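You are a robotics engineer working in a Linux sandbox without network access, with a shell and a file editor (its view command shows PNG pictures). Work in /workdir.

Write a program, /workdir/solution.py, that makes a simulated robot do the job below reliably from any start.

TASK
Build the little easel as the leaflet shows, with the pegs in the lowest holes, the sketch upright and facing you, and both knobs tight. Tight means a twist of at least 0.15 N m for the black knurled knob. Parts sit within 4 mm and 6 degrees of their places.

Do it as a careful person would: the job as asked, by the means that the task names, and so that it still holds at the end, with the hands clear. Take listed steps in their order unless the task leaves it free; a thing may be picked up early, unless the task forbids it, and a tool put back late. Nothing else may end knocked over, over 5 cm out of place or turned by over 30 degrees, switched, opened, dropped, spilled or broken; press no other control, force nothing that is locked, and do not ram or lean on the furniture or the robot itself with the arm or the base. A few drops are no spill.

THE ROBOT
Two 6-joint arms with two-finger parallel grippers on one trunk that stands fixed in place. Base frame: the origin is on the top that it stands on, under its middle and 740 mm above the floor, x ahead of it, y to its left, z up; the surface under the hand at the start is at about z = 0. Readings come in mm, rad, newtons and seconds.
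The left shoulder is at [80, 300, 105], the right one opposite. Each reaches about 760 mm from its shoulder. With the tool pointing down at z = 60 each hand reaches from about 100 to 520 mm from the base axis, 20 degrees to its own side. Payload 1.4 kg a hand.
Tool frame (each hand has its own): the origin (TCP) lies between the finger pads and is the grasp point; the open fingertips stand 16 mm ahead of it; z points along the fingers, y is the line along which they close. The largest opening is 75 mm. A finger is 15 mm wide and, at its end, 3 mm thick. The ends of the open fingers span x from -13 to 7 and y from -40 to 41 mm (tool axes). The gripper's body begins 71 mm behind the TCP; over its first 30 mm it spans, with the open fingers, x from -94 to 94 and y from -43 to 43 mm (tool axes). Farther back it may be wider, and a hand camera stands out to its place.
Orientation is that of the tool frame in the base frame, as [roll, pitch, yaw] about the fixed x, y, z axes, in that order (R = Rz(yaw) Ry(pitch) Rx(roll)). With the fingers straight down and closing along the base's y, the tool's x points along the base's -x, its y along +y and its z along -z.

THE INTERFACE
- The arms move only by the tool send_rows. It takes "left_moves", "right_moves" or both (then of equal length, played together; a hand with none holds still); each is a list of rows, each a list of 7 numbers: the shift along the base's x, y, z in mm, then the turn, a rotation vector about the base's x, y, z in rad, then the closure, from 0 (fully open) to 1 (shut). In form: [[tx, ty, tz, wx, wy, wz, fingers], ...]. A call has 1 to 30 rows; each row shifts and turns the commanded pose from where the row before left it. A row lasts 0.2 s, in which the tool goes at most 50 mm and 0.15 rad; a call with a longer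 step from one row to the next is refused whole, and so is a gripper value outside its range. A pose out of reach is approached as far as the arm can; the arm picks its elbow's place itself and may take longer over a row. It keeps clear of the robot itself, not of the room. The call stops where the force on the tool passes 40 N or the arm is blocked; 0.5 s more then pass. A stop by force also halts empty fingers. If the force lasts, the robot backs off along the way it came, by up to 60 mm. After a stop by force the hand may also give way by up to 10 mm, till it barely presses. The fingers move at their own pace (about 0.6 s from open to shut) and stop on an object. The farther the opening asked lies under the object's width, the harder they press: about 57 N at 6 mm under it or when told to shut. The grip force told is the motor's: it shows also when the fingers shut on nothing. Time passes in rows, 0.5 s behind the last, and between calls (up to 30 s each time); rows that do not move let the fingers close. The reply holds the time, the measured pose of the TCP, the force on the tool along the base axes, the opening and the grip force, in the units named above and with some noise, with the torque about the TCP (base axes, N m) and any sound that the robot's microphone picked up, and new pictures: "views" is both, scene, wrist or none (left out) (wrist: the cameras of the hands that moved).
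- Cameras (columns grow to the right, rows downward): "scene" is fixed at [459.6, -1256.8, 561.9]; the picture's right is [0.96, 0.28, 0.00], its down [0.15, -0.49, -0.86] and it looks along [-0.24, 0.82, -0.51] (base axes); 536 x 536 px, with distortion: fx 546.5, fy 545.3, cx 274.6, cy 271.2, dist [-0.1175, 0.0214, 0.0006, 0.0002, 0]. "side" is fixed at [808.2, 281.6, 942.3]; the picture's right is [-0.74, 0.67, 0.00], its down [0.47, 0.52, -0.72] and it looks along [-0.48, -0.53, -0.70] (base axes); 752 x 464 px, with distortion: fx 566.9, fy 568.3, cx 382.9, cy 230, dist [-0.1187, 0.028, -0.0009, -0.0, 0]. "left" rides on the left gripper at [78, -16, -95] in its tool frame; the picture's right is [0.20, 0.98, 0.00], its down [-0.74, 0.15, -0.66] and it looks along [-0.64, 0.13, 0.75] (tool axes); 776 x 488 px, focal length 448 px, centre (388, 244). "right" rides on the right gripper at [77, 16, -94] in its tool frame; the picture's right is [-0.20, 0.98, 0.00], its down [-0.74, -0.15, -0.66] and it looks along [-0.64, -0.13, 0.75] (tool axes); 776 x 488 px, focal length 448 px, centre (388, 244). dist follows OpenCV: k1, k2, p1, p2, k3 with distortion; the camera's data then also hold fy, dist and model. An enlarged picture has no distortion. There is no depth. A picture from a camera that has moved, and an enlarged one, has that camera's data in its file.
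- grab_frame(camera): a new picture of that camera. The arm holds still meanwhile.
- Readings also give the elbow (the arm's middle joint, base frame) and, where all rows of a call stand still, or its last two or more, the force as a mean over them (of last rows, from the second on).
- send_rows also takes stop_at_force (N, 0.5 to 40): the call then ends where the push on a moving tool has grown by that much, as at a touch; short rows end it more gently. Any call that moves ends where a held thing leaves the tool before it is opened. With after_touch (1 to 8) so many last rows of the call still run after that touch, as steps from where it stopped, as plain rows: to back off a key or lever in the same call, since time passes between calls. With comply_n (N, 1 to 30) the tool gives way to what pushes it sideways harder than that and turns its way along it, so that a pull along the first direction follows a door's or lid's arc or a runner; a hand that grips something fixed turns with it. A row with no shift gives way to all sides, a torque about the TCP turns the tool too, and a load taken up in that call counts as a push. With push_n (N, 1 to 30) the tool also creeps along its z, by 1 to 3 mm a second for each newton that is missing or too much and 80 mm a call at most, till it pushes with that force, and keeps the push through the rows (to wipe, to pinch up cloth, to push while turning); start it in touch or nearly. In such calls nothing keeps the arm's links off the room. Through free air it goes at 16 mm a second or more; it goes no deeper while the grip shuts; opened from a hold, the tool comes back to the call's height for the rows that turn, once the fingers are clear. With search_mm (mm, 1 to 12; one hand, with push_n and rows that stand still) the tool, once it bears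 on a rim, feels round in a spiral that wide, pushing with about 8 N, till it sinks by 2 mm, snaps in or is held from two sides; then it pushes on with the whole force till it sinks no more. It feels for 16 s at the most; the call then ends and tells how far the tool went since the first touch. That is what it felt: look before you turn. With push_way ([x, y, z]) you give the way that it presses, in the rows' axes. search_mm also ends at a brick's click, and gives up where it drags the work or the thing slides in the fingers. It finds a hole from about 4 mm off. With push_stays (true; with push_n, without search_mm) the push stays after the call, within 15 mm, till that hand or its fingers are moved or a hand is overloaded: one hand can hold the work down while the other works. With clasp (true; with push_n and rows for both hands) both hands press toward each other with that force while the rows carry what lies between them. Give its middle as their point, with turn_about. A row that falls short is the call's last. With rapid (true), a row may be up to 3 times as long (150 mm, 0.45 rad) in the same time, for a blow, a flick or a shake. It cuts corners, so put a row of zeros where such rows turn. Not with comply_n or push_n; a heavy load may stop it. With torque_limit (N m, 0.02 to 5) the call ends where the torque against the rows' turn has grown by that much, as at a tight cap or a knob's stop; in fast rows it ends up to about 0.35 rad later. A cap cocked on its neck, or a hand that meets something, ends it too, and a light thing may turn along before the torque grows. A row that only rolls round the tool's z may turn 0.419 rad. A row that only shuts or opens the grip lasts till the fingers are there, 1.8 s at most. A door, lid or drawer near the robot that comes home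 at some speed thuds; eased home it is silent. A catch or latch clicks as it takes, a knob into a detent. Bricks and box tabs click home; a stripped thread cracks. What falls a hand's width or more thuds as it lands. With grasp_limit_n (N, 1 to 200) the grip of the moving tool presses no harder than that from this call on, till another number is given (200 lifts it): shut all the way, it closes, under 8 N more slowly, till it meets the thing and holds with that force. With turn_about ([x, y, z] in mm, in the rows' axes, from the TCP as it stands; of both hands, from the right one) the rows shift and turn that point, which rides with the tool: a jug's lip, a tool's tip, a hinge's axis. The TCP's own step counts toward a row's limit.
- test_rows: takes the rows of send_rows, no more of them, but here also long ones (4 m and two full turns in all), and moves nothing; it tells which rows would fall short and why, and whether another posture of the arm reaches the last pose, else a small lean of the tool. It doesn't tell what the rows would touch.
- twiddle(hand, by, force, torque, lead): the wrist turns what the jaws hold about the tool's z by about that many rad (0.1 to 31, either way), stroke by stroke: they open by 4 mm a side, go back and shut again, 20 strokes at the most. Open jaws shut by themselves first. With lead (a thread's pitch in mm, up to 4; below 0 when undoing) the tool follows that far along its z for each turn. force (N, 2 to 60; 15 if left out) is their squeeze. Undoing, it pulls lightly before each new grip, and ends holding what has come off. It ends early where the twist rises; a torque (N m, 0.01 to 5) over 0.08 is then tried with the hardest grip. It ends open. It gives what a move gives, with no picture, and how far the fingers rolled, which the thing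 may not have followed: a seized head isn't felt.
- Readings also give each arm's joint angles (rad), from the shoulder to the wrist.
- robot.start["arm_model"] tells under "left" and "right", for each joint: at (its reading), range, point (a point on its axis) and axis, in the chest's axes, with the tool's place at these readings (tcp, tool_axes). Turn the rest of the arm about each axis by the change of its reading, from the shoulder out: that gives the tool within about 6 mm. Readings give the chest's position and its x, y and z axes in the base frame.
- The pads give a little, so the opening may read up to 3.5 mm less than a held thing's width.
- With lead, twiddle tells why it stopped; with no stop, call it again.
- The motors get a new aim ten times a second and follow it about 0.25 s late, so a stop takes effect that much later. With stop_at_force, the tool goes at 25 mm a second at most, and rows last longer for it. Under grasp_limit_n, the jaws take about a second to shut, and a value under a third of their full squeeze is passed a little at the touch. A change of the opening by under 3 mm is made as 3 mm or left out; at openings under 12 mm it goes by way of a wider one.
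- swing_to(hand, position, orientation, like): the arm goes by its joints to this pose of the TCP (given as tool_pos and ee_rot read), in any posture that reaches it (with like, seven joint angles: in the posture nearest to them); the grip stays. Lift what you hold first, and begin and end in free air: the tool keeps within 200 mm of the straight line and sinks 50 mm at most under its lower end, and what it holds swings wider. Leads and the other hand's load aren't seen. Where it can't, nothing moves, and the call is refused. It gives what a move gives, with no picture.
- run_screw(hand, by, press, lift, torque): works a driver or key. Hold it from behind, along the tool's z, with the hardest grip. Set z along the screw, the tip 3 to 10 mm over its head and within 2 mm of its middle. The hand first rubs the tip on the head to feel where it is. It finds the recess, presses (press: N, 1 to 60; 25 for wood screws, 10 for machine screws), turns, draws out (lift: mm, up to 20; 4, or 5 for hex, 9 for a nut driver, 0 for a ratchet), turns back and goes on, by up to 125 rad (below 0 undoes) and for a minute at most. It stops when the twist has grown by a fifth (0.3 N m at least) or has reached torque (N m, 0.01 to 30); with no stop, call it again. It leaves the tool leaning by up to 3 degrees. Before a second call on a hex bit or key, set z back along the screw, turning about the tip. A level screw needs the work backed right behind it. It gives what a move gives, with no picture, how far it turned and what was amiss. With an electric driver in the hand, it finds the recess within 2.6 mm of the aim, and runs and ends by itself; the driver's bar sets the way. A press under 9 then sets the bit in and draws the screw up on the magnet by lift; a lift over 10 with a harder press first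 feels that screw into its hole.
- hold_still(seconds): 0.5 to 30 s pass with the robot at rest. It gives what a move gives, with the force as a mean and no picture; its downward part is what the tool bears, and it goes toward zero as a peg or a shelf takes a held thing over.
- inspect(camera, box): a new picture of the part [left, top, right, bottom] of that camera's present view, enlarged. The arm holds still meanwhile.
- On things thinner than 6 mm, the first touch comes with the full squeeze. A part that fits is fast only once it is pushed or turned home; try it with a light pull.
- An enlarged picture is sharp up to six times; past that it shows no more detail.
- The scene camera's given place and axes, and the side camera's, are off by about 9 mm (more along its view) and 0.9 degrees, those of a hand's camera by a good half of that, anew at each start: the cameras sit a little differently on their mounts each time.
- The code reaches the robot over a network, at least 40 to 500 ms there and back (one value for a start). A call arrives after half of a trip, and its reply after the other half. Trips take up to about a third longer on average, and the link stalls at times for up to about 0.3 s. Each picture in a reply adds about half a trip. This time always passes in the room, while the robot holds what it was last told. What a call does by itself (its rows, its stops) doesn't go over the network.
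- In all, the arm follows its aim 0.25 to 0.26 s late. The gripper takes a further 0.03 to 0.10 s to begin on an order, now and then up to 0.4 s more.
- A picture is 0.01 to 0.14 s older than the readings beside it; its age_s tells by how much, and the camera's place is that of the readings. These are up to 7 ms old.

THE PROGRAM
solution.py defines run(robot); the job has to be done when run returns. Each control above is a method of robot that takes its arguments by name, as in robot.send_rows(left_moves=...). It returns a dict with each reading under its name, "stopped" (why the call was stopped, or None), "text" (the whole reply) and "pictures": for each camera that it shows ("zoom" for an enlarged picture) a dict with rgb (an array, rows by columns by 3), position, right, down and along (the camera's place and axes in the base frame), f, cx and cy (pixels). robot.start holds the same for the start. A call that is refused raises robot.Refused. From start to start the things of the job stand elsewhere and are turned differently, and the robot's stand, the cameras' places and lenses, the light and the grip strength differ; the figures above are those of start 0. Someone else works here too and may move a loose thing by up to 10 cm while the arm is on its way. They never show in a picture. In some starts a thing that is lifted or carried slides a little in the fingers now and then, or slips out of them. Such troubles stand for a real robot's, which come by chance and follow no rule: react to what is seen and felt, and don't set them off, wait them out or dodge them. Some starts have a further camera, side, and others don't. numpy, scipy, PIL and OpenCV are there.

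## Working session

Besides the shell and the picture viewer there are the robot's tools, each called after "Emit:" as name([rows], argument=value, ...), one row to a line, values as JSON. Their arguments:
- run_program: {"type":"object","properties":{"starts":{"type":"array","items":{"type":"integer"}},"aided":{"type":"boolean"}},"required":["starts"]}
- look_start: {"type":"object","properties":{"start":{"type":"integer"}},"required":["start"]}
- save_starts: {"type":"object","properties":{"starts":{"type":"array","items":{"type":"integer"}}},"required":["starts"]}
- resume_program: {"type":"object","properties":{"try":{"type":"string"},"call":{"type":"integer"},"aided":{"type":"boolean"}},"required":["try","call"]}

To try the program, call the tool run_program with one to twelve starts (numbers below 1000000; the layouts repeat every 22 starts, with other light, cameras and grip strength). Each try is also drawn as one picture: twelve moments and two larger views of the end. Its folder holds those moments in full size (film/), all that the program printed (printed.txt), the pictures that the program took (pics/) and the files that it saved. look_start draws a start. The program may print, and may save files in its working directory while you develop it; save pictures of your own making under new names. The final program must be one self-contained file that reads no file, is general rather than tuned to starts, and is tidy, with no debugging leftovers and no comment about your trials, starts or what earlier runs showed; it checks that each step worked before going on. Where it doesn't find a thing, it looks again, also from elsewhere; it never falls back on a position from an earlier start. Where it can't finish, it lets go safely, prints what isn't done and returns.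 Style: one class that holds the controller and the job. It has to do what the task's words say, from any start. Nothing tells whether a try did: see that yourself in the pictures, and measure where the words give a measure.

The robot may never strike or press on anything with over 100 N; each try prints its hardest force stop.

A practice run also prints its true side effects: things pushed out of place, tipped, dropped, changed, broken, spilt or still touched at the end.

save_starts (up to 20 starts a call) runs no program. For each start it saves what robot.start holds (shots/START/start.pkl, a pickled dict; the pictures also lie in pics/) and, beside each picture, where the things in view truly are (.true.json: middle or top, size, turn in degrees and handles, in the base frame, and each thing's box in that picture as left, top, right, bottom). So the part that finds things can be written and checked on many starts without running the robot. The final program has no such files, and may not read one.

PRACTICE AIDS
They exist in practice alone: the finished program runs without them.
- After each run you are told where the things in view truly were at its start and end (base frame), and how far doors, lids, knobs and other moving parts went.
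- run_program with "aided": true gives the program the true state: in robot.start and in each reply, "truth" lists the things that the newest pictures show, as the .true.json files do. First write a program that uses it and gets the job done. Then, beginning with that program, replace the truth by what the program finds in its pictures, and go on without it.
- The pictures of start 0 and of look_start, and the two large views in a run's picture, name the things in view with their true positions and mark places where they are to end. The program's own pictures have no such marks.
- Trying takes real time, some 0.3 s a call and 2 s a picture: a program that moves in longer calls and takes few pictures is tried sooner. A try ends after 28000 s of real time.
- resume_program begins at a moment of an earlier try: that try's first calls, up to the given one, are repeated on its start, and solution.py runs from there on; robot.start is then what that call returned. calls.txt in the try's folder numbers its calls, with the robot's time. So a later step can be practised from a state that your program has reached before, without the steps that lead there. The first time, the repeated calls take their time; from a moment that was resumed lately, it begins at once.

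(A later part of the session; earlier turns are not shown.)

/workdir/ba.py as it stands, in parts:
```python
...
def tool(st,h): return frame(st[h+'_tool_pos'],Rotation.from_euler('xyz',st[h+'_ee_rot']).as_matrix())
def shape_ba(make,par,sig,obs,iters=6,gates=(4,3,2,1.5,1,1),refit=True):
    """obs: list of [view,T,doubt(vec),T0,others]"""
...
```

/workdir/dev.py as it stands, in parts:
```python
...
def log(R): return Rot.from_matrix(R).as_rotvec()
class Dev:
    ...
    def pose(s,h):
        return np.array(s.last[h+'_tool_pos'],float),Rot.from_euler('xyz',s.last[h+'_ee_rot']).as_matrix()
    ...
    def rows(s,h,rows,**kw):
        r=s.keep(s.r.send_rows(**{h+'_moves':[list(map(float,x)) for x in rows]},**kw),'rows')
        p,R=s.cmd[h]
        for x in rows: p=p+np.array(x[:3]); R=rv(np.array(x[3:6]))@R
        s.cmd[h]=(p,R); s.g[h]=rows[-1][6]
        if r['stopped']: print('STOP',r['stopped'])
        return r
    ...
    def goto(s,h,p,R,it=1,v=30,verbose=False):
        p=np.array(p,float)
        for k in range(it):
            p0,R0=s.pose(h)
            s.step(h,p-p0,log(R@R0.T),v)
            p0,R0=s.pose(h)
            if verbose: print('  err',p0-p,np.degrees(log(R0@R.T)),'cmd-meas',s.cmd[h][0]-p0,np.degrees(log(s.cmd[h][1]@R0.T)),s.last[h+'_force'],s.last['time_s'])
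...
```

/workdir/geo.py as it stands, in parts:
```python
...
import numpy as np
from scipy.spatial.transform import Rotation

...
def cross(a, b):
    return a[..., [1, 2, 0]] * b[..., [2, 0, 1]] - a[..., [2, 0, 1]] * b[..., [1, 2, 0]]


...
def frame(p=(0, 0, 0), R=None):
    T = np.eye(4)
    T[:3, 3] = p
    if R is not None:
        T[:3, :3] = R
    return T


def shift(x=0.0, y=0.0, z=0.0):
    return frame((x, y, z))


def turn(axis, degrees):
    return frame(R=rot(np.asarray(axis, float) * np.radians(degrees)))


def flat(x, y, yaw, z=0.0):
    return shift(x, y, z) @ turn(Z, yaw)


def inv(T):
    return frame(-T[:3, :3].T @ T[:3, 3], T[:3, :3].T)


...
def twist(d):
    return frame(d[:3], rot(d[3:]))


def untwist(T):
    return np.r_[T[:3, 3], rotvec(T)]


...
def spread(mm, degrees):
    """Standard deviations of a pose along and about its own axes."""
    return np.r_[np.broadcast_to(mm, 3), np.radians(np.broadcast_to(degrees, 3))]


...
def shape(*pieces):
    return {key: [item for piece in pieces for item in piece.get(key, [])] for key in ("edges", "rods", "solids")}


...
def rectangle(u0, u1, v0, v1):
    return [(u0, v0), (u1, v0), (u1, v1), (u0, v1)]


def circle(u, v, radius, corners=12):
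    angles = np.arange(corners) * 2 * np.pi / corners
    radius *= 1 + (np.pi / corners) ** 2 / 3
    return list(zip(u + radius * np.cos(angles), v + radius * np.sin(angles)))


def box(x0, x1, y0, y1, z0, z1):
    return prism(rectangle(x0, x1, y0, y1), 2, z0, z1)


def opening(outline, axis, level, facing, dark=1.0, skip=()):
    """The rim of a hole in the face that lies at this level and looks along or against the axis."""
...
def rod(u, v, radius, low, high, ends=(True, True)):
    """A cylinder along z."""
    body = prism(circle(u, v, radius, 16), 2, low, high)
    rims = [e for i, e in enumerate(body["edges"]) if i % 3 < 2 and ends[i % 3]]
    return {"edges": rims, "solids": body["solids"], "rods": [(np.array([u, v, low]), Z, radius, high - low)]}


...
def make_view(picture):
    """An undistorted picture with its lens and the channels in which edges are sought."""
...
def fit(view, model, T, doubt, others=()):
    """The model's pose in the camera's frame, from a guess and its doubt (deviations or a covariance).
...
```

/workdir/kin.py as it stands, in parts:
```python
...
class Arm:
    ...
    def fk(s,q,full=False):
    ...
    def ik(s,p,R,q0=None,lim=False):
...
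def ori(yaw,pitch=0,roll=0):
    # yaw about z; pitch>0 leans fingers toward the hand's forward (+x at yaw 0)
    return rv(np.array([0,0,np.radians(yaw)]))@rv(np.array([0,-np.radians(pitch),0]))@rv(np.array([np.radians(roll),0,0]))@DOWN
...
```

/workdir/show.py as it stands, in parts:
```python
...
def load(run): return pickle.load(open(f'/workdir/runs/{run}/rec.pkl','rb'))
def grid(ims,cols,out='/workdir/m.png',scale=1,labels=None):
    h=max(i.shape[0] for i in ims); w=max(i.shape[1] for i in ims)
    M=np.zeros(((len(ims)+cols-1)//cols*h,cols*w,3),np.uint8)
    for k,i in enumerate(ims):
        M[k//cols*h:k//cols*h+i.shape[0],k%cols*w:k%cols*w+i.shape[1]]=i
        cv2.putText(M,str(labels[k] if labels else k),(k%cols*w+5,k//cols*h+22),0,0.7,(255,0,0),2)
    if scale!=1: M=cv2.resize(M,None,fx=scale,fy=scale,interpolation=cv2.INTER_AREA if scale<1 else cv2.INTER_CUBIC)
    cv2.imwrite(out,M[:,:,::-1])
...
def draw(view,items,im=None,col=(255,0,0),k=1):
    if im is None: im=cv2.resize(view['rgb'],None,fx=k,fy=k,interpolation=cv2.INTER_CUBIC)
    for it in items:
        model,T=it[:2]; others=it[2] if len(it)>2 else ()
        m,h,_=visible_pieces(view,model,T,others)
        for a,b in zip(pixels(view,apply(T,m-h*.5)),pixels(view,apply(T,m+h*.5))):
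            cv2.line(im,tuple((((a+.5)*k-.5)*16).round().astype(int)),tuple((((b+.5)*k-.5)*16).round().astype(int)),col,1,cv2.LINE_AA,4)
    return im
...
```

```bash
cd /workdir; cat >> geo.py <<'E'


def finger_outline(width):
    """The outline of the two fingers as their own hand's camera sees it, in the tool's frame."""
    edges = []
    for side in (1, -1):
        tip, heel, slope, outer, kink, root = np.array([[4.5, 0, 16], [-6.8, 0, 16], [-52.7, 2.6, -35], [4.5, 3.3, 16],
                                                        [4.7, 8, -11.3], [5, 21.9, -45]]) * [1, side, 1] + side * Y * width / 2
        edges += [(heel, slope, X, X, side * Y), (outer, kink, X, X, -side * Y), (kink, root, X, X, -side * Y),
                  (tip, outer, X, X, -Z)]
    return {"edges": edges, "rods": [], "solids": []}


def hull(points):
    return np.unique((ConvexHull(points).equations * [1, 1, 1, -1]).round(5), axis=0)


def hand_solids(width):
    """The fingers and the palm as convex solids in the tool's frame."""
    tip = np.array([[4.5, 0, 16], [-7, 0, 16], [4.5, 3.3, 16], [-7, 3.3, 16], [5, 8, -11], [-31, 8, -11], [5, 0, -11],
                    [-31, 0, -11]])
    root = np.array([[5, 0, -11], [-31, 0, -11], [5, 8, -11], [-31, 8, -11], [6, 0, -66], [6, 26, -66], [6, 26, -52],
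                     [-80, 0, -66], [-80, 26, -66], [-60, 24, -45]])
    parts = [(part + Y * width / 2) * [1, side, 1] for part in (tip, root) for side in (1, -1)]
    return {"solids": [hull(part) for part in parts] + box(-94, 10, -65, 65, -100, -64)["solids"]}
E
sed -i 's/^from scipy.spatial.transform import Rotation/from scipy.spatial import ConvexHull\nfrom scipy.spatial.transform import Rotation/' geo.py
cat > parts.py <<'E'
from geo import *
def plinth(p):
    xb,xf,hw,H,s,sl,sw,r0,r1,rl,yy=p
    pcs=[box(xb,xf,-hw,hw,0,H),opening(rectangle(r0,r1,-rl,rl),2,H,1,0)]
    for y in(-yy,yy):
        pcs.append(opening([(s,y-s),(s,y+s),(-s,y+s),(-s,y+sw),(sl,y+sw),(sl,y-sw),(-s,y-sw),(-s,y-s)],2,H,1,0)) if 0 else None
        pcs.append(opening(rectangle(-s,s,y-s,y+s),2,H,1,1,skip=(3,)))
        pcs.append(opening(rectangle(sl,-s,y-sw,y+sw),2,H,1,1,skip=(1,)))
    return shape(*pcs)
P_PLINTH=[-70,83,100,28,9.35,-60.5,4.3,38,74,76,60]
def ledge(p):
    xb,xf,hl,H,s,g0,g1,gl,yy=p
    return shape(box(xb,xf,-hl,hl,0,H),opening(rectangle(g0,g1,-gl,gl),2,H,1),*[opening(rectangle(-s,s,y-s,y+s),2,z,f) for y in(-yy,yy) for z,f in((H,1),(0,-1))])
P_LEDGE=[-16,35,95,24,9.6,15.5,22.5,66,60]
def clamp(p):
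    xb,xf,hl,H,s,yy=p
    return shape(box(xb,xf,-hl,hl,0,H),*[opening(rectangle(-s,s,y-s,y+s),2,z,f) for y in(-yy,yy) for z,f in((H,1),(0,-1))])
P_CLAMP=[-16,32,85,20,10,60]
def rail(p):
    w,hl,H,r,yy=p
    return shape(box(-w,w,-hl,hl,0,H),*[opening(circle(0,y,r,8),2,z,f) for y in(-yy,yy) for z,f in((H,1),(0,-1))])
P_RAIL=[13,85,14,4.2,60]
def upright(p):
    w,L,r,h1,h2,h3,S=p
    return shape(box(-w,w,-w,w,0,L),rod(0,0,3,L,S,(False,True)),*[opening(circle(0,z,r,8),0,f*w,f) for z in(h1,h2,h3) for f in(1,-1)])
P_UP=[9,210,4.15,65.5,110.5,155.5,234]
def lying(x,y,yaw): return flat(x,y,yaw-90,9)@turn(Y,-90)@shift(z=-117)
E
cat > t5.py <<'E'
from ba import *; from parts import *
import glob,json
from kin import Arm
def loadpics(run,cam='right'):
    out=[]
    for f in sorted(glob.glob(f'runs/{run}/pics/*_{cam}.png'))[1:]:
        p=json.load(open(f[:-3]+'json')); p['rgb']=cv2.imread(f)[:,:,::-1]; out.append(p)
    return out
def doubt_in(T,cov):  # camera-frame covariance -> object frame
    Ti=inv(T); R=Ti[:3,:3]; p=Ti[:3,3]; A=np.zeros((6,6)); A[:3,:3]=A[3:,3:]=R; A[:3,3:]=np.cross(np.eye(3),p)@R
    return A@cov@A.T
if __name__=='__main__':
  for run,s,W in(('009_start0',0,flat(273,-285,2)@shift(-6.5)),('009_start3',3,flat(271,-272,-4)@shift(-6.5))):
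    st=pickle.load(open(f'shots/{s}/start.pkl','rb')); v=make_view(st['pictures']['right']); G=inv(v['pose'])@tool(st,'right')
    TC=fit(v,finger_outline(75),G,spread(6,.4))['pose']; print('mount',untwist(inv(G)@TC))
    hs=[(hand_solids(75),TC)]; m=plinth(P_PLINTH); out=[]; ims=[]
    for p in loadpics(run):
        v=make_view(p); tl=v['pose']@G; T0=TC@inv(tl)@W
        r=fit(v,m,T0,doubt_in(T0,np.diag(spread(8,3.)**2)),hs)
        r2=fit(v,m,r['pose'],doubt_in(T0,np.diag(spread(5,2.)**2)),hs); r=r2 if r2['share']>=r['share'] else r
        true=W@inv(r['pose'])@TC; e=untwist(inv(tl)@true)
        out.append((tl,r,p)); ims.append(draw(v,[(m,r['pose'],hs)]))
    print(' '.join('%.2f'%o[1]['share'] for o in out))
    pickle.dump((W,TC,G,out),open(f'k{s}.pkl','wb'))
  grid(ims[:30],6,scale=.4)
E
timeout 300 python3 t5.py
```

```text
mount [-6.92 -8.4  10.2   0.    0.    0.  ]
1.00 1.00 1.00 1.00 1.00 1.00 1.00 1.00 1.00 1.00 0.99 1.00 1.00 1.00 1.00 1.00 1.00 0.99 1.00 1.00 1.00 1.00 1.00 1.00 1.00 1.00 1.00 1.00 1.00 1.00 1.00 1.00 1.00 1.00 1.00 1.00 0.99 1.00 1.00 1.00 1.00 1.00 1.00 1.00 0.99 1.00 1.00 1.00 1.00 1.00 1.00 1.00 1.00 1.00 1.00 1.00 1.00 1.00 1.00 1.00 1.00 1.00 1.00
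mount [ 1.94  3.29 -4.4   0.   -0.01 -0.  ]
1.00 0.98 1.00 1.00 1.00 1.00 1.00 1.00 1.00 1.00 1.00 1.00 1.00 1.00 1.00 1.00 0.99 1.00 1.00 1.00 1.00 1.00 1.00 1.00 0.99 1.00 1.00 1.00 1.00 1.00 1.00 1.00 1.00 1.00 1.00 1.00 0.99 0.99 0.90 1.00 1.00 1.00 1.00 1.00 1.00 1.00 1.00 1.00 1.00 1.00 1.00 1.00 1.00 1.00 1.00 1.00 1.00 1.00 1.00 1.00 1.00 1.00 1.00
```

View /workdir/m.png

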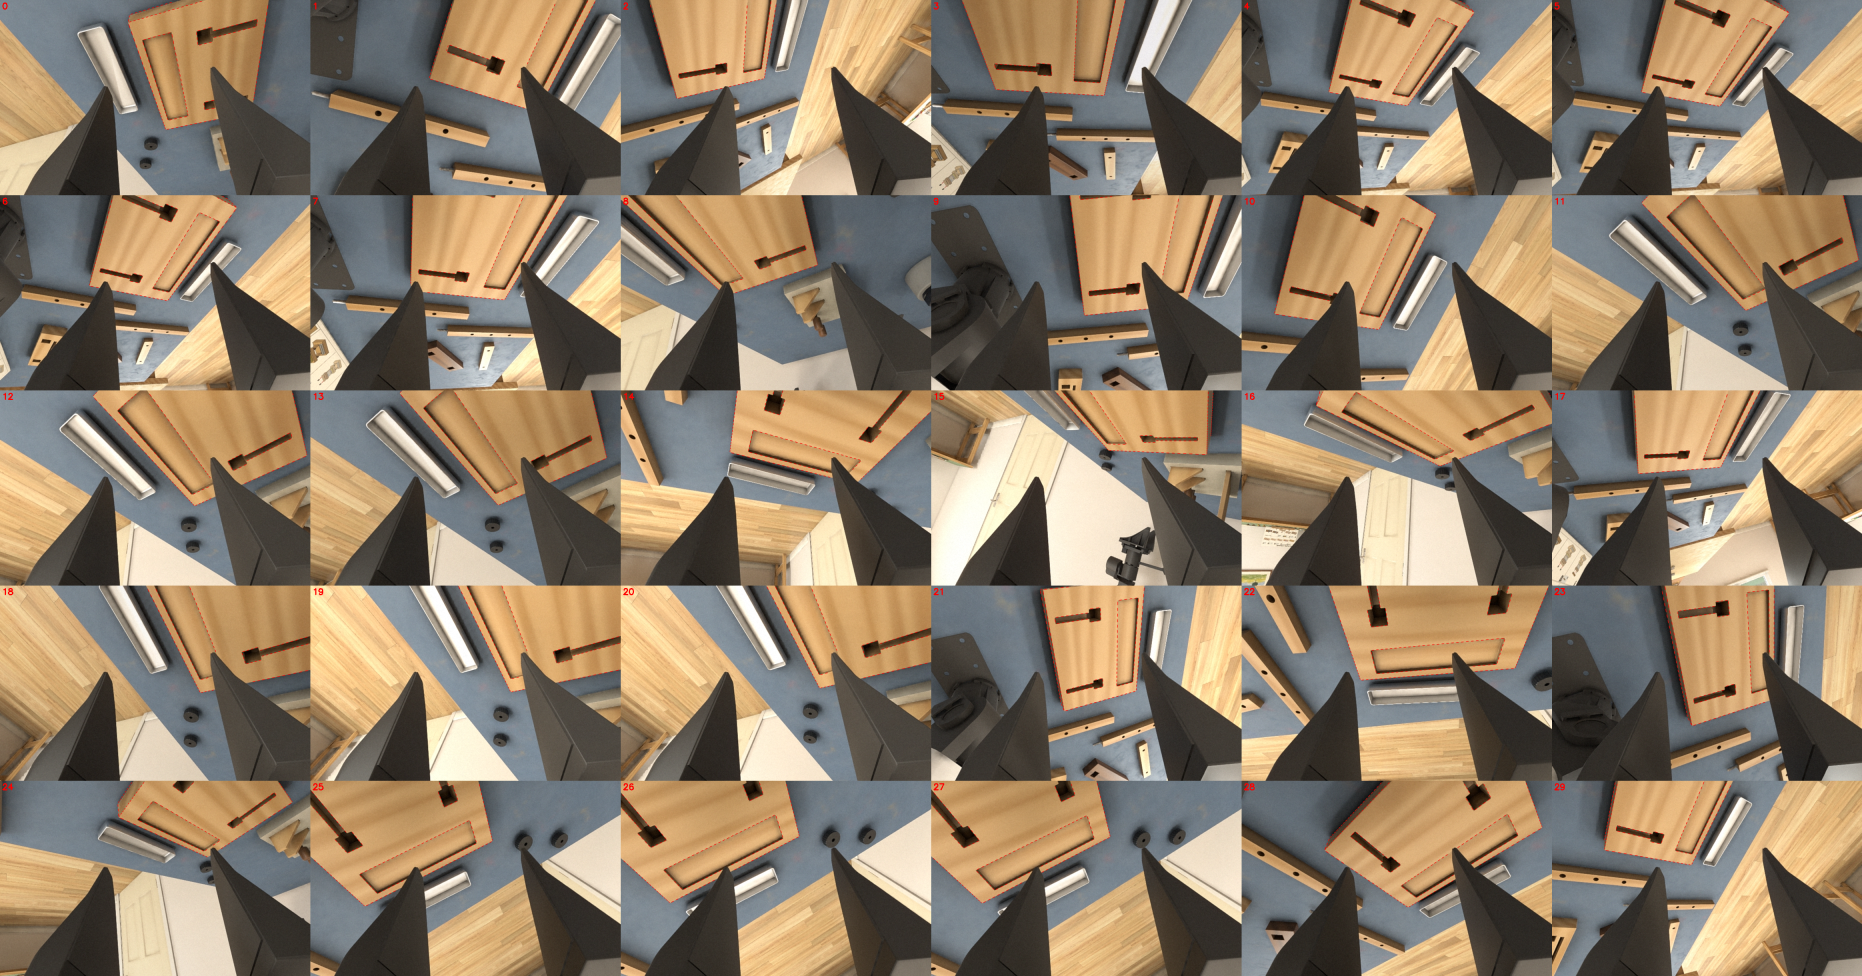

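```bash
cd /workdir; cat > t6.py <<'E'
from ba import *; from parts import *
from kin import Arm
from scipy.optimize import least_squares
import matplotlib; matplotlib.use('Agg'); import matplotlib.pyplot as plt
E
python3 -c "import matplotlib" 2>&1; cat > t6.py <<'E'
from ba import *; from parts import *
from kin import Arm
from scipy.optimize import least_squares
for s in(0,3):
    W,TC,G,out=pickle.load(open(f'k{s}.pkl','rb')); hs=[(hand_solids(75),TC)]
    obs=[[make_view(p),r['pose'],spread(20,5),r['pose'],hs] for tl,r,p in out]
    sig=np.ones(11); sig[[2,10]]=[1,0.001]
    par=shape_ba(plinth,P_PLINTH,sig,obs,iters=3,gates=(2,1,1))
    st=pickle.load(open(f'shots/{s}/start.pkl','rb')); a=Arm('right',st)
    Q=[];TT=[];TL=[];q=None
    for (tl,r,p),o in zip(out,obs):
        q,m,_=a.ik(tl[:3,3],tl[:3,:3]); Q.append(q); TT.append(o[1]); TL.append(tl)
    pickle.dump((W,TC,np.array(Q),TT,TL),open(f'kk{s}.pkl','wb'))
E
timeout 500 python3 t6.py
cat > t7.py <<'E'
from ba import *
from kin import Arm
from scipy.optimize import least_squares
def grav(a,q):
    p,R,ax,pt=a.fk(q,True)
    # rough point masses: (position, mass, first joint index that it does not load)
    ms=[((pt[1]+pt[2])/2,1.2,2),((pt[2]+pt[3])/2,0.9,3),((pt[3]+pt[4])/2,0.45,4),(pt[5],0.35,5),(p+R@[-38,0,-85],0.7,6)]
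    tau=np.zeros(6)
    for c,m,k in ms:
        for j in range(k): tau[j]+=np.cross(c-pt[j],[0,0,-9.81*m/1000])@ax[j]
    return tau
if __name__=='__main__':
  for s in(0,3):
    W,TC,Q,TT,TL=pickle.load(open(f'kk{s}.pkl','rb')); st=pickle.load(open(f'shots/{s}/start.pkl','rb')); a=Arm('right',st)
    tau=np.array([grav(a,q) for q in Q]); dirn=np.sign(np.diff(np.r_[[a.at],Q],axis=0))
    def pred(x,feat):
        out=[]
        for i,q in enumerate(Q):
            dq=sum(x[9+6*k:15+6*k]*f[i] for k,f in enumerate(feat)); p,R=a.fk(q+dq)
            T=frame(p,R); Wp=W@flat(x[0],x[1],x[2]); true=Wp@inv(TT[i])@TC@twist(np.r_[x[3:6],x[6:9]/100])
            e=untwist(inv(T)@true); out.append(np.r_[e[:3],e[3:]*200])
        return np.array(out)
    one=np.ones_like(Q)/100
    for name,feat in(('offset',[one]),('+flex',[one,tau/100]),('+gain',[one,tau/100,(Q-Q.mean(0))/100]),('+sgn tau',[one,tau/100,np.tanh(tau/0.03)/100]),('+dir',[one,tau/100,dirn/100]),('all',[one,tau/100,np.tanh(tau/0.03)/100,dirn/100,(Q-Q.mean(0))/100])):
        x=least_squares(lambda x:np.r_[pred(x,feat).ravel(),x[:3]*3,x[3:]*0.3],np.zeros(9+6*len(feat)),loss='soft_l1',max_nfev=12).x
        e=pred(x,feat); print(s,name,'rms mm',e[:,:3].std(0),'deg',np.degrees(e[:,3:].std(0)/200),'mount',x[3:9]); print('     ',x[9:].reshape(-1,6).tolist().__repr__()[:0],*np.degrees(x[9:].reshape(-1,6)/100))
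    print(tau.min(0),tau.max(0))
E
timeout 550 python3 t7.py
```

```text
Traceback (most recent call last):
  File "<string>", line 1, in <module>
    import matplotlib
ModuleNotFoundError: No module named 'matplotlib'
rms 0.12799981712071437 9530
par [-70.1   82.91 100.03  26.08   9.14 -60.57   4.34  37.69  73.98  76.14  60.  ]
sd  [0.06 0.07 0.03 0.18 0.03 0.08 0.02 0.05 0.07 0.04 0.  ]
rms 0.1851708267122569 9638
par [-70.17  83.02 100.14  26.33   8.96 -60.47   4.22  37.79  73.76  76.05  60.  ]
sd  [0.06 0.07 0.04 0.21 0.02 0.08 0.01 0.05 0.06 0.04 0.  ]
0 offset rms mm [0.93 1.15 0.45] deg [0.26 0.2  0.25] mount [-0.12  0.31 -0.19  0.18  0.06 -0.43]
       [-1.64 -0.28  0.89  0.16 -3.3   0.1 ]
0 +flex rms mm [0.7  0.83 0.52] deg [0.24 0.19 0.26] mount [-0.23  0.55 -0.54  0.11  0.02 -0.19]
       [-1.72 -0.42 -0.56  0.08 -3.3   0.29] [-0.    0.05  0.27  0.51 -0.21  0.72]
0 +gain rms mm [0.62 0.76 0.52] deg [0.23 0.19 0.22] mount [-0.31  0.52 -0.4   0.16  0.01 -0.29]
       [-1.68  0.39 -1.81  0.02 -3.27  0.27] [-0.   -0.28  0.53  0.59 -0.4  -0.59] [ 0.03  2.39  0.08  0.77 -0.11 -0.11]
0 +sgn tau rms mm [0.69 0.83 0.48] deg [0.18 0.2  0.25] mount [-0.15  0.33 -0.27  0.16 -0.   -0.54]
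       [-1.56 -0.61  0.07 -0.03 -3.27  0.09] [ 0.    0.01  0.15  0.4  -0.36 -0.1 ] [-0.    0.27  0.07  0.12  0.04  0.1 ]
0 +dir rms mm [0.66 0.8  0.52] deg [0.24 0.17 0.17] mount [-0.27  0.67 -0.46  0.1   0.    0.06]
       [-1.5  -0.33 -0.75  0.04 -3.29  0.47] [ 0.    0.04  0.3   0.45 -0.37 -0.18] [-0.13  0.02 -0.   -0.01 -0.08 -0.21]
0 all rms mm [0.55 0.66 0.48] deg [0.17 0.18 0.14] mount [-0.34  0.36  0.03  0.19 -0.07 -0.5 ]
       [-1.62 -0.07 -0.34 -0.17 -3.27  0.2 ] [-0.   -0.21  0.33  0.57 -0.16 -0.  ] [-0.    0.28 -0.34  0.11  0.06 -0.09] [-0.15  0.03 -0.01 -0.06 -0.09 -0.19] [ 0.16  1.66  0.27  1.17  0.39 -0.03]
[ 0.   -0.69  4.28 -0.41 -0.43 -0.03] [0.   5.41 5.58 0.87 0.42 0.02]
3 offset rms mm [0.71 0.78 0.55] deg [0.21 0.13 0.16] mount [-1.3  -1.4   2.65 -0.32 -0.31 -1.69]
       [-0.52 -0.8   1.31 -2.29  0.19  1.25]
3 +flex rms mm [0.54 0.59 0.49] deg [0.19 0.11 0.15] mount [-1.34 -1.34  2.42 -0.36 -0.34 -1.54]
       [-0.49 -1.26  1.6  -2.32  0.18  1.31] [-0.    0.08 -0.04  0.62  0.12  0.58]
3 +gain rms mm [0.48 0.56 0.49] deg [0.2  0.11 0.14] mount [-1.43 -1.32  2.46 -0.34 -0.37 -1.49]
       [-0.47 -1.    1.11 -2.35  0.19  1.36] [-0.   -0.03  0.07  0.77  0.51  0.33] [ 0.2   0.83 -0.16  0.39  0.32 -0.05]
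3 +sgn tau rms mm [0.5  0.54 0.43] deg [0.14 0.1  0.14] mount [-1.33 -1.41  2.91 -0.28 -0.34 -1.5 ]
       [-0.53 -1.49  1.44 -2.45  0.21  1.36] [ 0.    0.04 -0.27  0.58 -0.02 -0.04] [0.   0.36 1.44 0.1  0.03 0.07]
3 +dir rms mm [0.55 0.58 0.47] deg [0.18 0.1  0.11] mount [-1.31 -1.35  2.48 -0.36 -0.32 -1.61]
       [-0.51 -1.21  1.42 -2.33  0.19  1.27] [ 0.    0.08 -0.01  0.59  0.05 -0.01] [-0.08 -0.03 -0.02 -0.02 -0.06 -0.07]
3 all rms mm [0.43 0.45 0.4 ] deg [0.12 0.09 0.1 ] mount [-1.42 -1.44  2.98 -0.27 -0.37 -1.49]
       [-0.47 -2.    1.48 -2.49  0.22  1.38] [-0.    0.18 -0.27  0.8   0.39 -0.02] [-0.    0.38  1.48  0.09  0.03  0.11] [-0.11 -0.02 -0.   -0.03 -0.08 -0.06] [ 0.4  -0.83 -0.04  0.62  0.46 -0.01]
[ 0.   -1.5   4.46 -0.33 -0.35 -0.02] [0.   5.87 5.49 0.84 0.36 0.03]
```

```bash
cd /workdir
cat >> dev.py <<'E'
import signal,os
def watchdog(sec):
    def h(*a): print('WATCHDOG'); raise SystemExit('watchdog')
    signal.signal(signal.SIGALRM,h); signal.alarm(sec)
E
cat > solution.py <<'E'
import sys; sys.path.insert(0,'/workdir')
from dev import *
from kin import Arm
def run(robot):
    watchdog(400)
    d=Dev(robot); h='right'; a=Arm(h,robot.start); out=[]
    rng=np.random.default_rng(1)
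    for p,o in(((330,-300,120),(0,0)),((350,-300,250),(0,45))):
        d.goto(h,p,ori(*o)); 
        qc=a.ik(*d.cmd[h])[0]
        seq=[1]*7+[-1]*9+[1]*4+[0.5]*6
        for k in seq:
            q2=qc+np.radians(k*np.array([.15,.15,.15,.3,.3,.3]))
            A,B=a.fk(qc),a.fk(q2); qc=q2
            r=d.rows(h,[list(B[0]-A[0])+list(log(B[1]@A[1].T))+[0]]); r1=dict(r)
            r=d.rows(h,[[0]*7]*2) if len(out)%3==0 else r
            out.append((qc,r1,dict(r)))
    pickle.dump((robot.start,out),open('out.pkl','wb'))
E
```

```text
(no output)
```

Emit:
run_program(starts=[0,3])

```text
start 0: the program ran to its end; ended at 61 s after 72 calls; force stops 0; side effects: none; picture: runs/010_start0/film.png
truly, at the start (base frame, mm): easel plinth middle [273.0, -285.0, 14.0], turned 92.0 degrees; easel upright middle [326.0, -451.0, 9.0], turned 82.0 degrees; easel brace middle [240.0, -95.0, 31.0], turned 90.0 degrees; ledge peg middle [245.0, -8.0, 31.0], turned 90.0 degrees; easel upright middle [334.0, -513.0, 9.0], turned 88.0 degrees; easel brace middle [240.0, -50.0, 31.0], turned 90.0 degrees; ledge peg middle [245.0, 36.0, 31.0], turned 90.0 degrees; dust trough middle [409.0, -305.0, 8.0], turned 84.0 degrees; easel ledge middle [186.0, -681.0, 12.0], turned 86.0 degrees; cornfield sketch middle [180.0, -30.0, 56.0], turned 90.0 degrees; dark clamp bar middle [284.0, -648.0, 10.0], turned 88.0 degrees; easel top rail middle [376.0, -685.0, 7.0], turned 75.0 degrees; black knurled knob middle [374.0, -96.0, 8.0], turned 114.0 degrees; black knurled knob middle [312.0, -52.0, 8.0], turned 95.0 degrees
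truly, at the end (base frame, mm): easel plinth middle [273.0, -285.0, 14.0], turned 92.0 degrees; easel upright middle [326.0, -451.0, 9.0], turned 82.0 degrees; easel brace middle [240.0, -95.0, 31.0], turned 90.0 degrees; ledge peg middle [245.0, -8.0, 31.0], turned 90.0 degrees; easel upright middle [334.0, -513.0, 9.0], turned 88.0 degrees; easel brace middle [240.0, -50.0, 31.0], turned 90.0 degrees; ledge peg middle [245.0, 36.0, 31.0], turned 90.0 degrees; dust trough middle [409.0, -305.0, 8.0], turned 84.0 degrees; easel ledge middle [186.0, -681.0, 12.0], turned 86.0 degrees; cornfield sketch middle [180.0, -30.0, 56.0], turned 90.0 degrees; dark clamp bar middle [284.0, -648.0, 10.0], turned 88.0 degrees; easel top rail middle [376.0, -685.0, 7.0], turned 75.0 degrees; black knurled knob middle [374.0, -96.0, 8.0], turned 114.0 degrees; black knurled knob middle [312.0, -52.0, 8.0], turned 95.0 degrees

start 3: the program ran to its end; ended at 85 s after 72 calls; force stops 0; side effects: none; picture: runs/010_start3/film.png
truly, at the start (base frame, mm): easel plinth middle [271.0, -272.0, 14.0], turned 86.0 degrees; easel upright middle [173.0, -431.0, 9.0], turned 84.0 degrees; easel brace middle [240.0, -95.0, 31.0], turned 90.0 degrees; ledge peg middle [245.0, -8.0, 31.0], turned 90.0 degrees; easel upright middle [349.0, -513.0, 9.0], turned 88.0 degrees; easel brace middle [240.0, -50.0, 31.0], turned 90.0 degrees; ledge peg middle [245.0, 36.0, 31.0], turned 90.0 degrees; dust trough middle [397.0, -308.0, 8.0], turned 84.0 degrees; easel ledge middle [104.0, -640.0, 12.0], turned 76.0 degrees; cornfield sketch middle [180.0, -30.0, 56.0], turned 90.0 degrees; dark clamp bar middle [257.0, -654.0, 10.0], turned 121.0 degrees; easel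 top rail middle [380.0, -665.0, 7.0], turned 97.0 degrees; black knurled knob middle [405.0, -119.0, 8.0], turned 118.0 degrees; black knurled knob middle [447.0, -43.0, 8.0], turned 101.0 degrees
truly, at the end (base frame, mm): easel plinth middle [271.0, -272.0, 14.0], turned 86.0 degrees; easel upright middle [173.0, -431.0, 9.0], turned 84.0 degrees; easel brace middle [240.0, -95.0, 31.0], turned 90.0 degrees; ledge peg middle [245.0, -8.0, 31.0], turned 90.0 degrees; easel upright middle [349.0, -513.0, 9.0], turned 88.0 degrees; easel brace middle [240.0, -50.0, 31.0], turned 90.0 degrees; ledge peg middle [245.0, 36.0, 31.0], turned 90.0 degrees; dust trough middle [397.0, -308.0, 8.0], turned 84.0 degrees; easel ledge middle [104.0, -640.0, 12.0], turned 76.0 degrees; cornfield sketch middle [180.0, -30.0, 56.0], turned 90.0 degrees; dark clamp bar middle [257.0, -654.0, 10.0], turned 121.0 degrees; easel top rail middle [380.0, -665.0, 7.0], turned 97.0 degrees; black knurled knob middle [405.0, -119.0, 8.0], turned 118.0 degrees; black knurled knob middle [447.0, -43.0, 8.0], turned 101.0 degrees
```

```bash
cd /workdir; cat > t8.py <<'E'
from dev import *; from kin import Arm; import glob
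for f in sorted(glob.glob('runs/010*/out.pkl')):
    st,out=pickle.load(open(f,'rb')); a=Arm('right',st); print(f)
    for i,(qc,r1,r2) in enumerate(out):
        if f.endswith('3/out.pkl') and i>=26: break
        if i%26==0: q00=None
        qs=[a.ik(np.array(r['right_tool_pos']),Rot.from_euler('xyz',r['right_ee_rot']).as_matrix(),qc)[0] for r in(r1,r2)]
        p,R,ax,pt=a.fk(qs[1],True); tau=np.cross(ax,p-pt)@np.array(r2['right_force'])/1000+ax@np.array(r2['right_ft_torque'])
        print(i,np.degrees(qc-qs[1]),np.round(tau,2),np.degrees(qs[1]-qs[0]).round(1) if i%3==0 else '')
E
python3 t8.py | sed 's/  */ /g'
```

```text
runs/010_start0/out.pkl
0 [-0. -0.02 0.1 0.01 0.51 0.06] [-0.21 -0.31 -0.28 0.05 0.11 -0.07] [-0. -0. 0. -0. 0. -0.]
1 [0.03 0.14 0.14 0.23 0.4 0.31] [-0.12 0.04 0.52 0.41 0.03 -0.07] 
2 [ 0.09 0.24 -0.16 0.52 0.41 0.45] [-0.32 -0.39 -0.76 -0.37 0.19 -0.15] 
3 [0.03 0.02 0.12 0.13 0.22 0.31] [-0.13 -0.13 0.67 0.71 0.03 -0.08] [-0. 0.1 -0.1 0.2 0.1 0.1]
4 [ 0.32 0.18 -0.01 0.37 0.58 0.7 ] [-0.11 0.22 1.13 0.76 0.03 -0.04] 
5 [ 0.12 0.35 -0.24 0.48 0.46 0.42] [-0.1 -0.36 -0.74 -0.39 0.03 -0.05] 
6 [ 0.05 0.37 -0.31 0.59 0.4 0.33] [-0.29 -0.33 -0.6 -0.26 0.18 -0.14] [0.1 0. 0.1 0. 0.1 0.1]
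7 [ 0.12 0.16 -0.25 0.26 0.21 0.01] [-0.15 0.18 0.5 0.23 0.11 0. ] 
8 [ 0.01 -0.02 -0.05 -0.07 0.01 -0.25] [ 0.08 0.16 0.24 0.08 -0.01 -0.02] 
9 [-0.09 -0.18 -0.06 -0.33 -0.3 -0.38] [ 0.14 0.56 1.19 0.6 -0.12 0.05] [-0. 0. -0. 0. 0. -0.]
10 [ 0.04 -0.24 0.02 -0.47 -0.35 -0.18] [ 0.35 0.51 0.89 0.37 -0.19 0.11] 
11 [ 0.03 -0.42 0.13 -0.75 -0.38 -0.16] [ 0.29 0.69 0.78 0.12 -0.16 0.09] 
12 [-0.19 -0.19 -0.05 -0.54 -0.7 -0.36] [-0.26 0.62 -0.07 -0.58 0.19 0.02] [ 0. -0. 0. -0.1 0. -0.1]
13 [-0.11 -0.08 -0.22 -0.61 -0.49 -0.37] [ 0.53 0.7 0.46 -0.22 -0.28 0.12] 
14 [ 0.01 -0.06 -0.32 -0.34 -0.39 -0.22] [ 0.22 0.23 -0.42 -0.59 -0.12 0.09] 
15 [-0.11 -0.3 0.02 -0.52 -0.39 -0.32] [0.01 0.64 1.11 0.47 0.06 0.02] [-0. -0. -0.1 -0. -0. 0. ]
16 [-0.05 -0.04 -0.05 -0.11 -0.09 0.01] [-0.06 -0.15 -1.41 -1.08 0.1 -0.03] 
17 [-0.11 0.04 -0.18 0.14 0.09 0.26] [-0.25 0.09 1.09 0.91 0.12 -0.03] 
18 [ 0. 0.19 -0.06 0.35 0.39 0.36] [-0.22 -0.08 -0.33 -0.27 0.17 -0.09] [ 0. -0. 0. -0. -0. 0.]
19 [ 0.03 0.23 -0.05 0.5 0.39 0.42] [-0.07 -0.57 -1.36 -0.78 0.01 -0.09] 
20 [ 0.16 0.19 -0.22 0.44 0.55 0.39] [-0.04 -0.23 -0.32 -0.09 0. -0.02] 
21 [ 0.06 0.13 -0.09 0.27 0.31 0.25] [-0.1 0.27 1.55 1.1 0.04 -0.09] [ 0. -0. 0. 0. 0.1 0.1]
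22 [ 0.11 0.14 -0.08 0.31 0.46 0.31] [-0.33 -0.34 -0.83 -0.48 0.18 -0.14] 
23 [ 0. -0.03 0.11 0.19 0.34 0.23] [-0.19 0.38 1.62 1.06 0.12 -0.11] 
24 [ 0.11 0.14 -0.08 0.33 0.5 0.3 ] [-0.02 -0.05 0.37 0.35 -0.03 -0.04] [-0.1 0. 0. -0. -0. 0. ]
25 [-0.04 0.02 0.11 0.15 0.37 0.5 ] [-0.21 0.61 1.88 1.06 0.08 -0.06] 
26 [ 0.18 -0.2 0.28 -0.83 -0.01 0.22] [ 0.05 -0.72 -1.67 -0.92 -0.02 -0.02] 
27 [ 0.35 0.02 0.19 -0.42 0.38 0.61] [-0.02 -0.42 -0.27 0.12 0.03 -0.03] [ 0. -0. 0. -0. 0. 0.]
28 [ 0.11 -0.07 0.26 -0.21 0.28 0.66] [-0.41 0.5 1.44 0.92 0.21 -0.09] 
29 [ 0.24 -0.03 0.21 0.07 0.54 0.53] [ 0.02 -0.1 -0.07 -0. -0.03 -0. ] 
30 [0.06 0.03 0.04 0.42 0.4 0.66] [-0.53 -0.01 0.41 0.3 0.29 -0.14] [ 0.1 0. -0. 0. 0.2 0. ]
31 [0.27 0.11 0.06 0.68 0.62 0.54] [ 0.05 -0.45 -0.52 -0.22 -0.03 -0.07] 
32 [ 0.18 -0.03 0.07 0.72 0.6 0.77] [-0.23 -0.06 0.2 0.14 0.12 -0.07] 
33 [ 0.05 -0.14 -0.06 0.35 0.26 0.47] [-0.13 -0.28 -1.02 -0.72 0.07 -0.07] [ 0.1 -0. -0. 0. 0. -0. ]
34 [ 0.16 -0.24 0.03 0.06 0.03 0.2 ] [ 0.19 1.02 0.95 0.08 -0.1 0.05] 
35 [ 0.12 -0.27 0.09 -0.28 -0.13 -0.05] [ 0.27 0.99 1.19 0.35 -0.18 0.09] 
36 [ 0.16 -0.13 0.02 -0.54 -0.13 -0.33] [ 0.4 0.41 0.04 -0.24 -0.22 0.08] [ 0. 0. -0. 0. 0. 0.]
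37 [ 0.06 -0.18 -0.02 -0.76 -0.45 -0.49] [ 0.21 0.92 1.55 0.8 -0.14 0.07] 
38 [ 0.16 -0.36 0.28 -1.07 -0.41 -0.1 ] [ 0.33 0.88 1.56 0.83 -0.19 0.08] 
39 [ 0.33 -0.48 0.36 -1.11 0.14 -0.03] [ 0.21 0.69 0.61 0.11 -0.14 0.07] [ 0. 0. -0.1 0. -0. -0. ]
40 [ 0.42 -0.27 0.14 -0.96 0.01 -0.16] [ 0.14 0.13 -0.42 -0.41 -0.06 0.07] 
41 [ 0.26 -0.08 -0.06 -0.96 -0.14 -0.17] [ 0.36 1.09 1.26 0.43 -0.18 0.13] 
42 [ 0.37 0.02 0.11 -0.53 0.22 0.18] [ 0.35 0.12 0.43 0.32 -0.2 0.07] [-0. 0. -0. 0. -0. -0.]
43 [ 0.35 0.02 -0.02 -0.31 0.48 0.44] [-0.17 -0.83 -1.67 -0.85 0.09 -0.02] 
44 [ 0.17 -0.1 0.16 -0.05 0.51 0.58] [-0.36 0.59 1.74 1.15 0.2 -0.12] 
45 [ 0.28 0.11 -0.11 0.31 0.36 0.61] [-0.34 -0.52 -1.37 -0.87 0.17 -0.08] [-0. -0. 0. -0. 0.1 0.1]
46 [ 0.4 0.06 -0.07 0.5 0.47 0.58] [ 0.02 -0.06 0.52 0.51 -0. -0.06] 
47 [ 0.44 0.1 -0.27 0.52 0.73 0.78] [-0.36 -0.56 -1.42 -0.95 0.2 -0.11] 
48 [ 0.38 0.2 -0.24 0.74 0.68 0.92] [-0.39 -0.02 -0.3 -0.32 0.21 -0.15] [ 0. 0. -0. 0. 0. 0.]
49 [ 0.36 0.02 -0.03 0.48 0.54 0.53] [-0.22 0.15 -0.05 -0.24 0.11 -0.1 ] 
50 [ 0.39 0.13 -0.18 0.6 0.62 0.6 ] [-0.29 -0.62 -1.05 -0.57 0.16 -0.11] 
51 [ 0.27 -0.05 -0.03 0.52 0.5 0.77] [-0.14 -0.18 -0.71 -0.6 0.07 -0.03] [ 0. -0. 0. -0. 0. 0.]
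runs/010_start3/out.pkl
0 [ 0.01 0.21 -0.29 0.27 0.51 -0.16] [-0.18 -0.06 -0.09 -0.06 0.04 -0.01] [-0. 0. 0. 0. 0.1 -0. ]
1 [ 0.11 0.28 -0.18 0.3 0.81 0.09] [-0.24 0.2 1.25 0.89 0.05 -0.03] 
2 [-0.02 0.44 -0.3 0.57 0.64 0.4 ] [-0.29 -0.26 0.04 0.25 0.14 -0.11] 
3 [-0.13 0.33 -0.43 0.47 0.46 0.15] [-0.12 -0.27 -0.92 -0.59 0.08 -0.14] [ 0.1 -0.1 0.4 -0. 0. 0.1]
4 [ 0.14 0.44 -0.33 0.47 0.76 0.4 ] [-0.11 0.24 1.13 0.76 0.04 -0.1 ] 
5 [-0.02 0.26 -0.13 0.46 0.47 0.27] [-0.4 0.06 0.69 0.51 0.19 -0.08] 
6 [ 0.04 0.42 -0.18 0.53 0.63 0.26] [-0.2 -0.36 -0.3 0.03 0.1 -0.07] [ 0. -0. 0.1 -0. -0. 0. ]
7 [-0.05 -0.13 0.07 0.01 0.39 0.08] [-0.5 0.37 1.71 1.13 0.27 -0.1 ] 
8 [-0.06 -0.13 -0.2 -0.04 0.13 -0.2 ] [ 0.02 0.29 -0.04 -0.31 -0.06 0. ] 
9 [-0.15 0.14 -0.35 0. -0.14 -0.33] [ 0.05 0.13 -0.7 -0.73 -0.03 0.07] [ 0. -0.1 0. -0. 0. 0. ]
10 [-0.01 -0.06 0.03 -0.25 -0.36 -0.17] [ 0.16 0.62 0.9 0.25 -0.09 0.09] 
11 [-0.08 -0.2 -0. -0.51 -0.6 -0.5 ] [ 0.09 0.71 0.75 0.09 -0.01 0.07] 
12 [-0.02 -0.24 -0.14 -0.11 -0.47 -0.25] [ 0.29 0.53 0.42 -0.03 -0.14 0.08] [-0. 0. -0. -0.1 -0.1 -0. ]
13 [-0.08 0.04 -0.21 -0.12 -0.61 -0.39] [-0.1 -0.24 -1.61 -1.2 0.1 0.08] 
14 [-0.07 -0.25 -0.02 -0.44 -0.51 -0.42] [ 0.12 0.62 1.17 0.55 -0.07 0.07] 
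15 [-0.06 0.07 -0.32 -0.03 -0.39 -0.26] [ 0.33 0.18 -0.44 -0.53 -0.21 0.11] [-0.1 -0. 0. -0.1 -0.1 -0.1]
16 [ 0.12 0.09 -0.07 0.18 -0.09 0. ] [ 0.08 0.14 0.89 0.68 -0.01 0.01] 
17 [ 0.04 0.3 -0.15 0.36 0.09 0.36] [ 0.06 -0.28 -0.69 -0.43 0.02 -0. ] 
18 [-0.12 0.39 -0.04 0.25 0.33 0.12] [-0.13 0.32 1.37 0.92 0.06 -0.11] [ 0. -0.1 0.1 -0. -0. 0.1]
19 [ 0.02 0.52 -0.36 0.53 0.51 0.29] [-0.26 -0.4 -0.88 -0.46 0.15 -0.11] 
20 [-0.03 0.38 -0.26 0.52 0.66 0.26] [-0.01 -0.17 0.47 0.55 -0.04 -0.05] 
21 [ 0.04 0.41 -0.36 0.54 0.71 0.17] [-0.32 0.17 0.84 0.56 0.09 -0.05] [ 0. -0. 0. -0. -0. 0.]
22 [-0.21 0.38 -0.23 0.62 0.46 0.35] [ 0.03 -0.43 0.03 0.39 -0.06 -0.06] 
23 [ 0.02 0.23 -0.11 0.55 0.61 0.41] [-0.13 -0.06 -0.42 -0.35 0.09 -0.06] 
24 [ 0.15 0.23 -0.09 0.33 0.77 0.5 ] [-0.04 -0.21 0.05 0.2 -0.03 -0.02] [ 0. -0. 0. -0. -0. 0.]
25 [ 0.01 0.26 -0.15 0.46 0.43 0.27] [-0.21 -0.35 -0.72 -0.32 0.1 -0.1 ] 
```

```bash
cd /workdir
python3 - <<'E'
from show import *
st,rec=load('008_start9')
ims=[rec[i][1]['pictures'][k]['rgb'] for i,k in((47,'right'),(49,'zoom'),(51,'right'),(53,'zoom'),(55,'right'),(57,'zoom'))]
grid(ims,2,scale=1.0)
E
```

```text
(no output)
```

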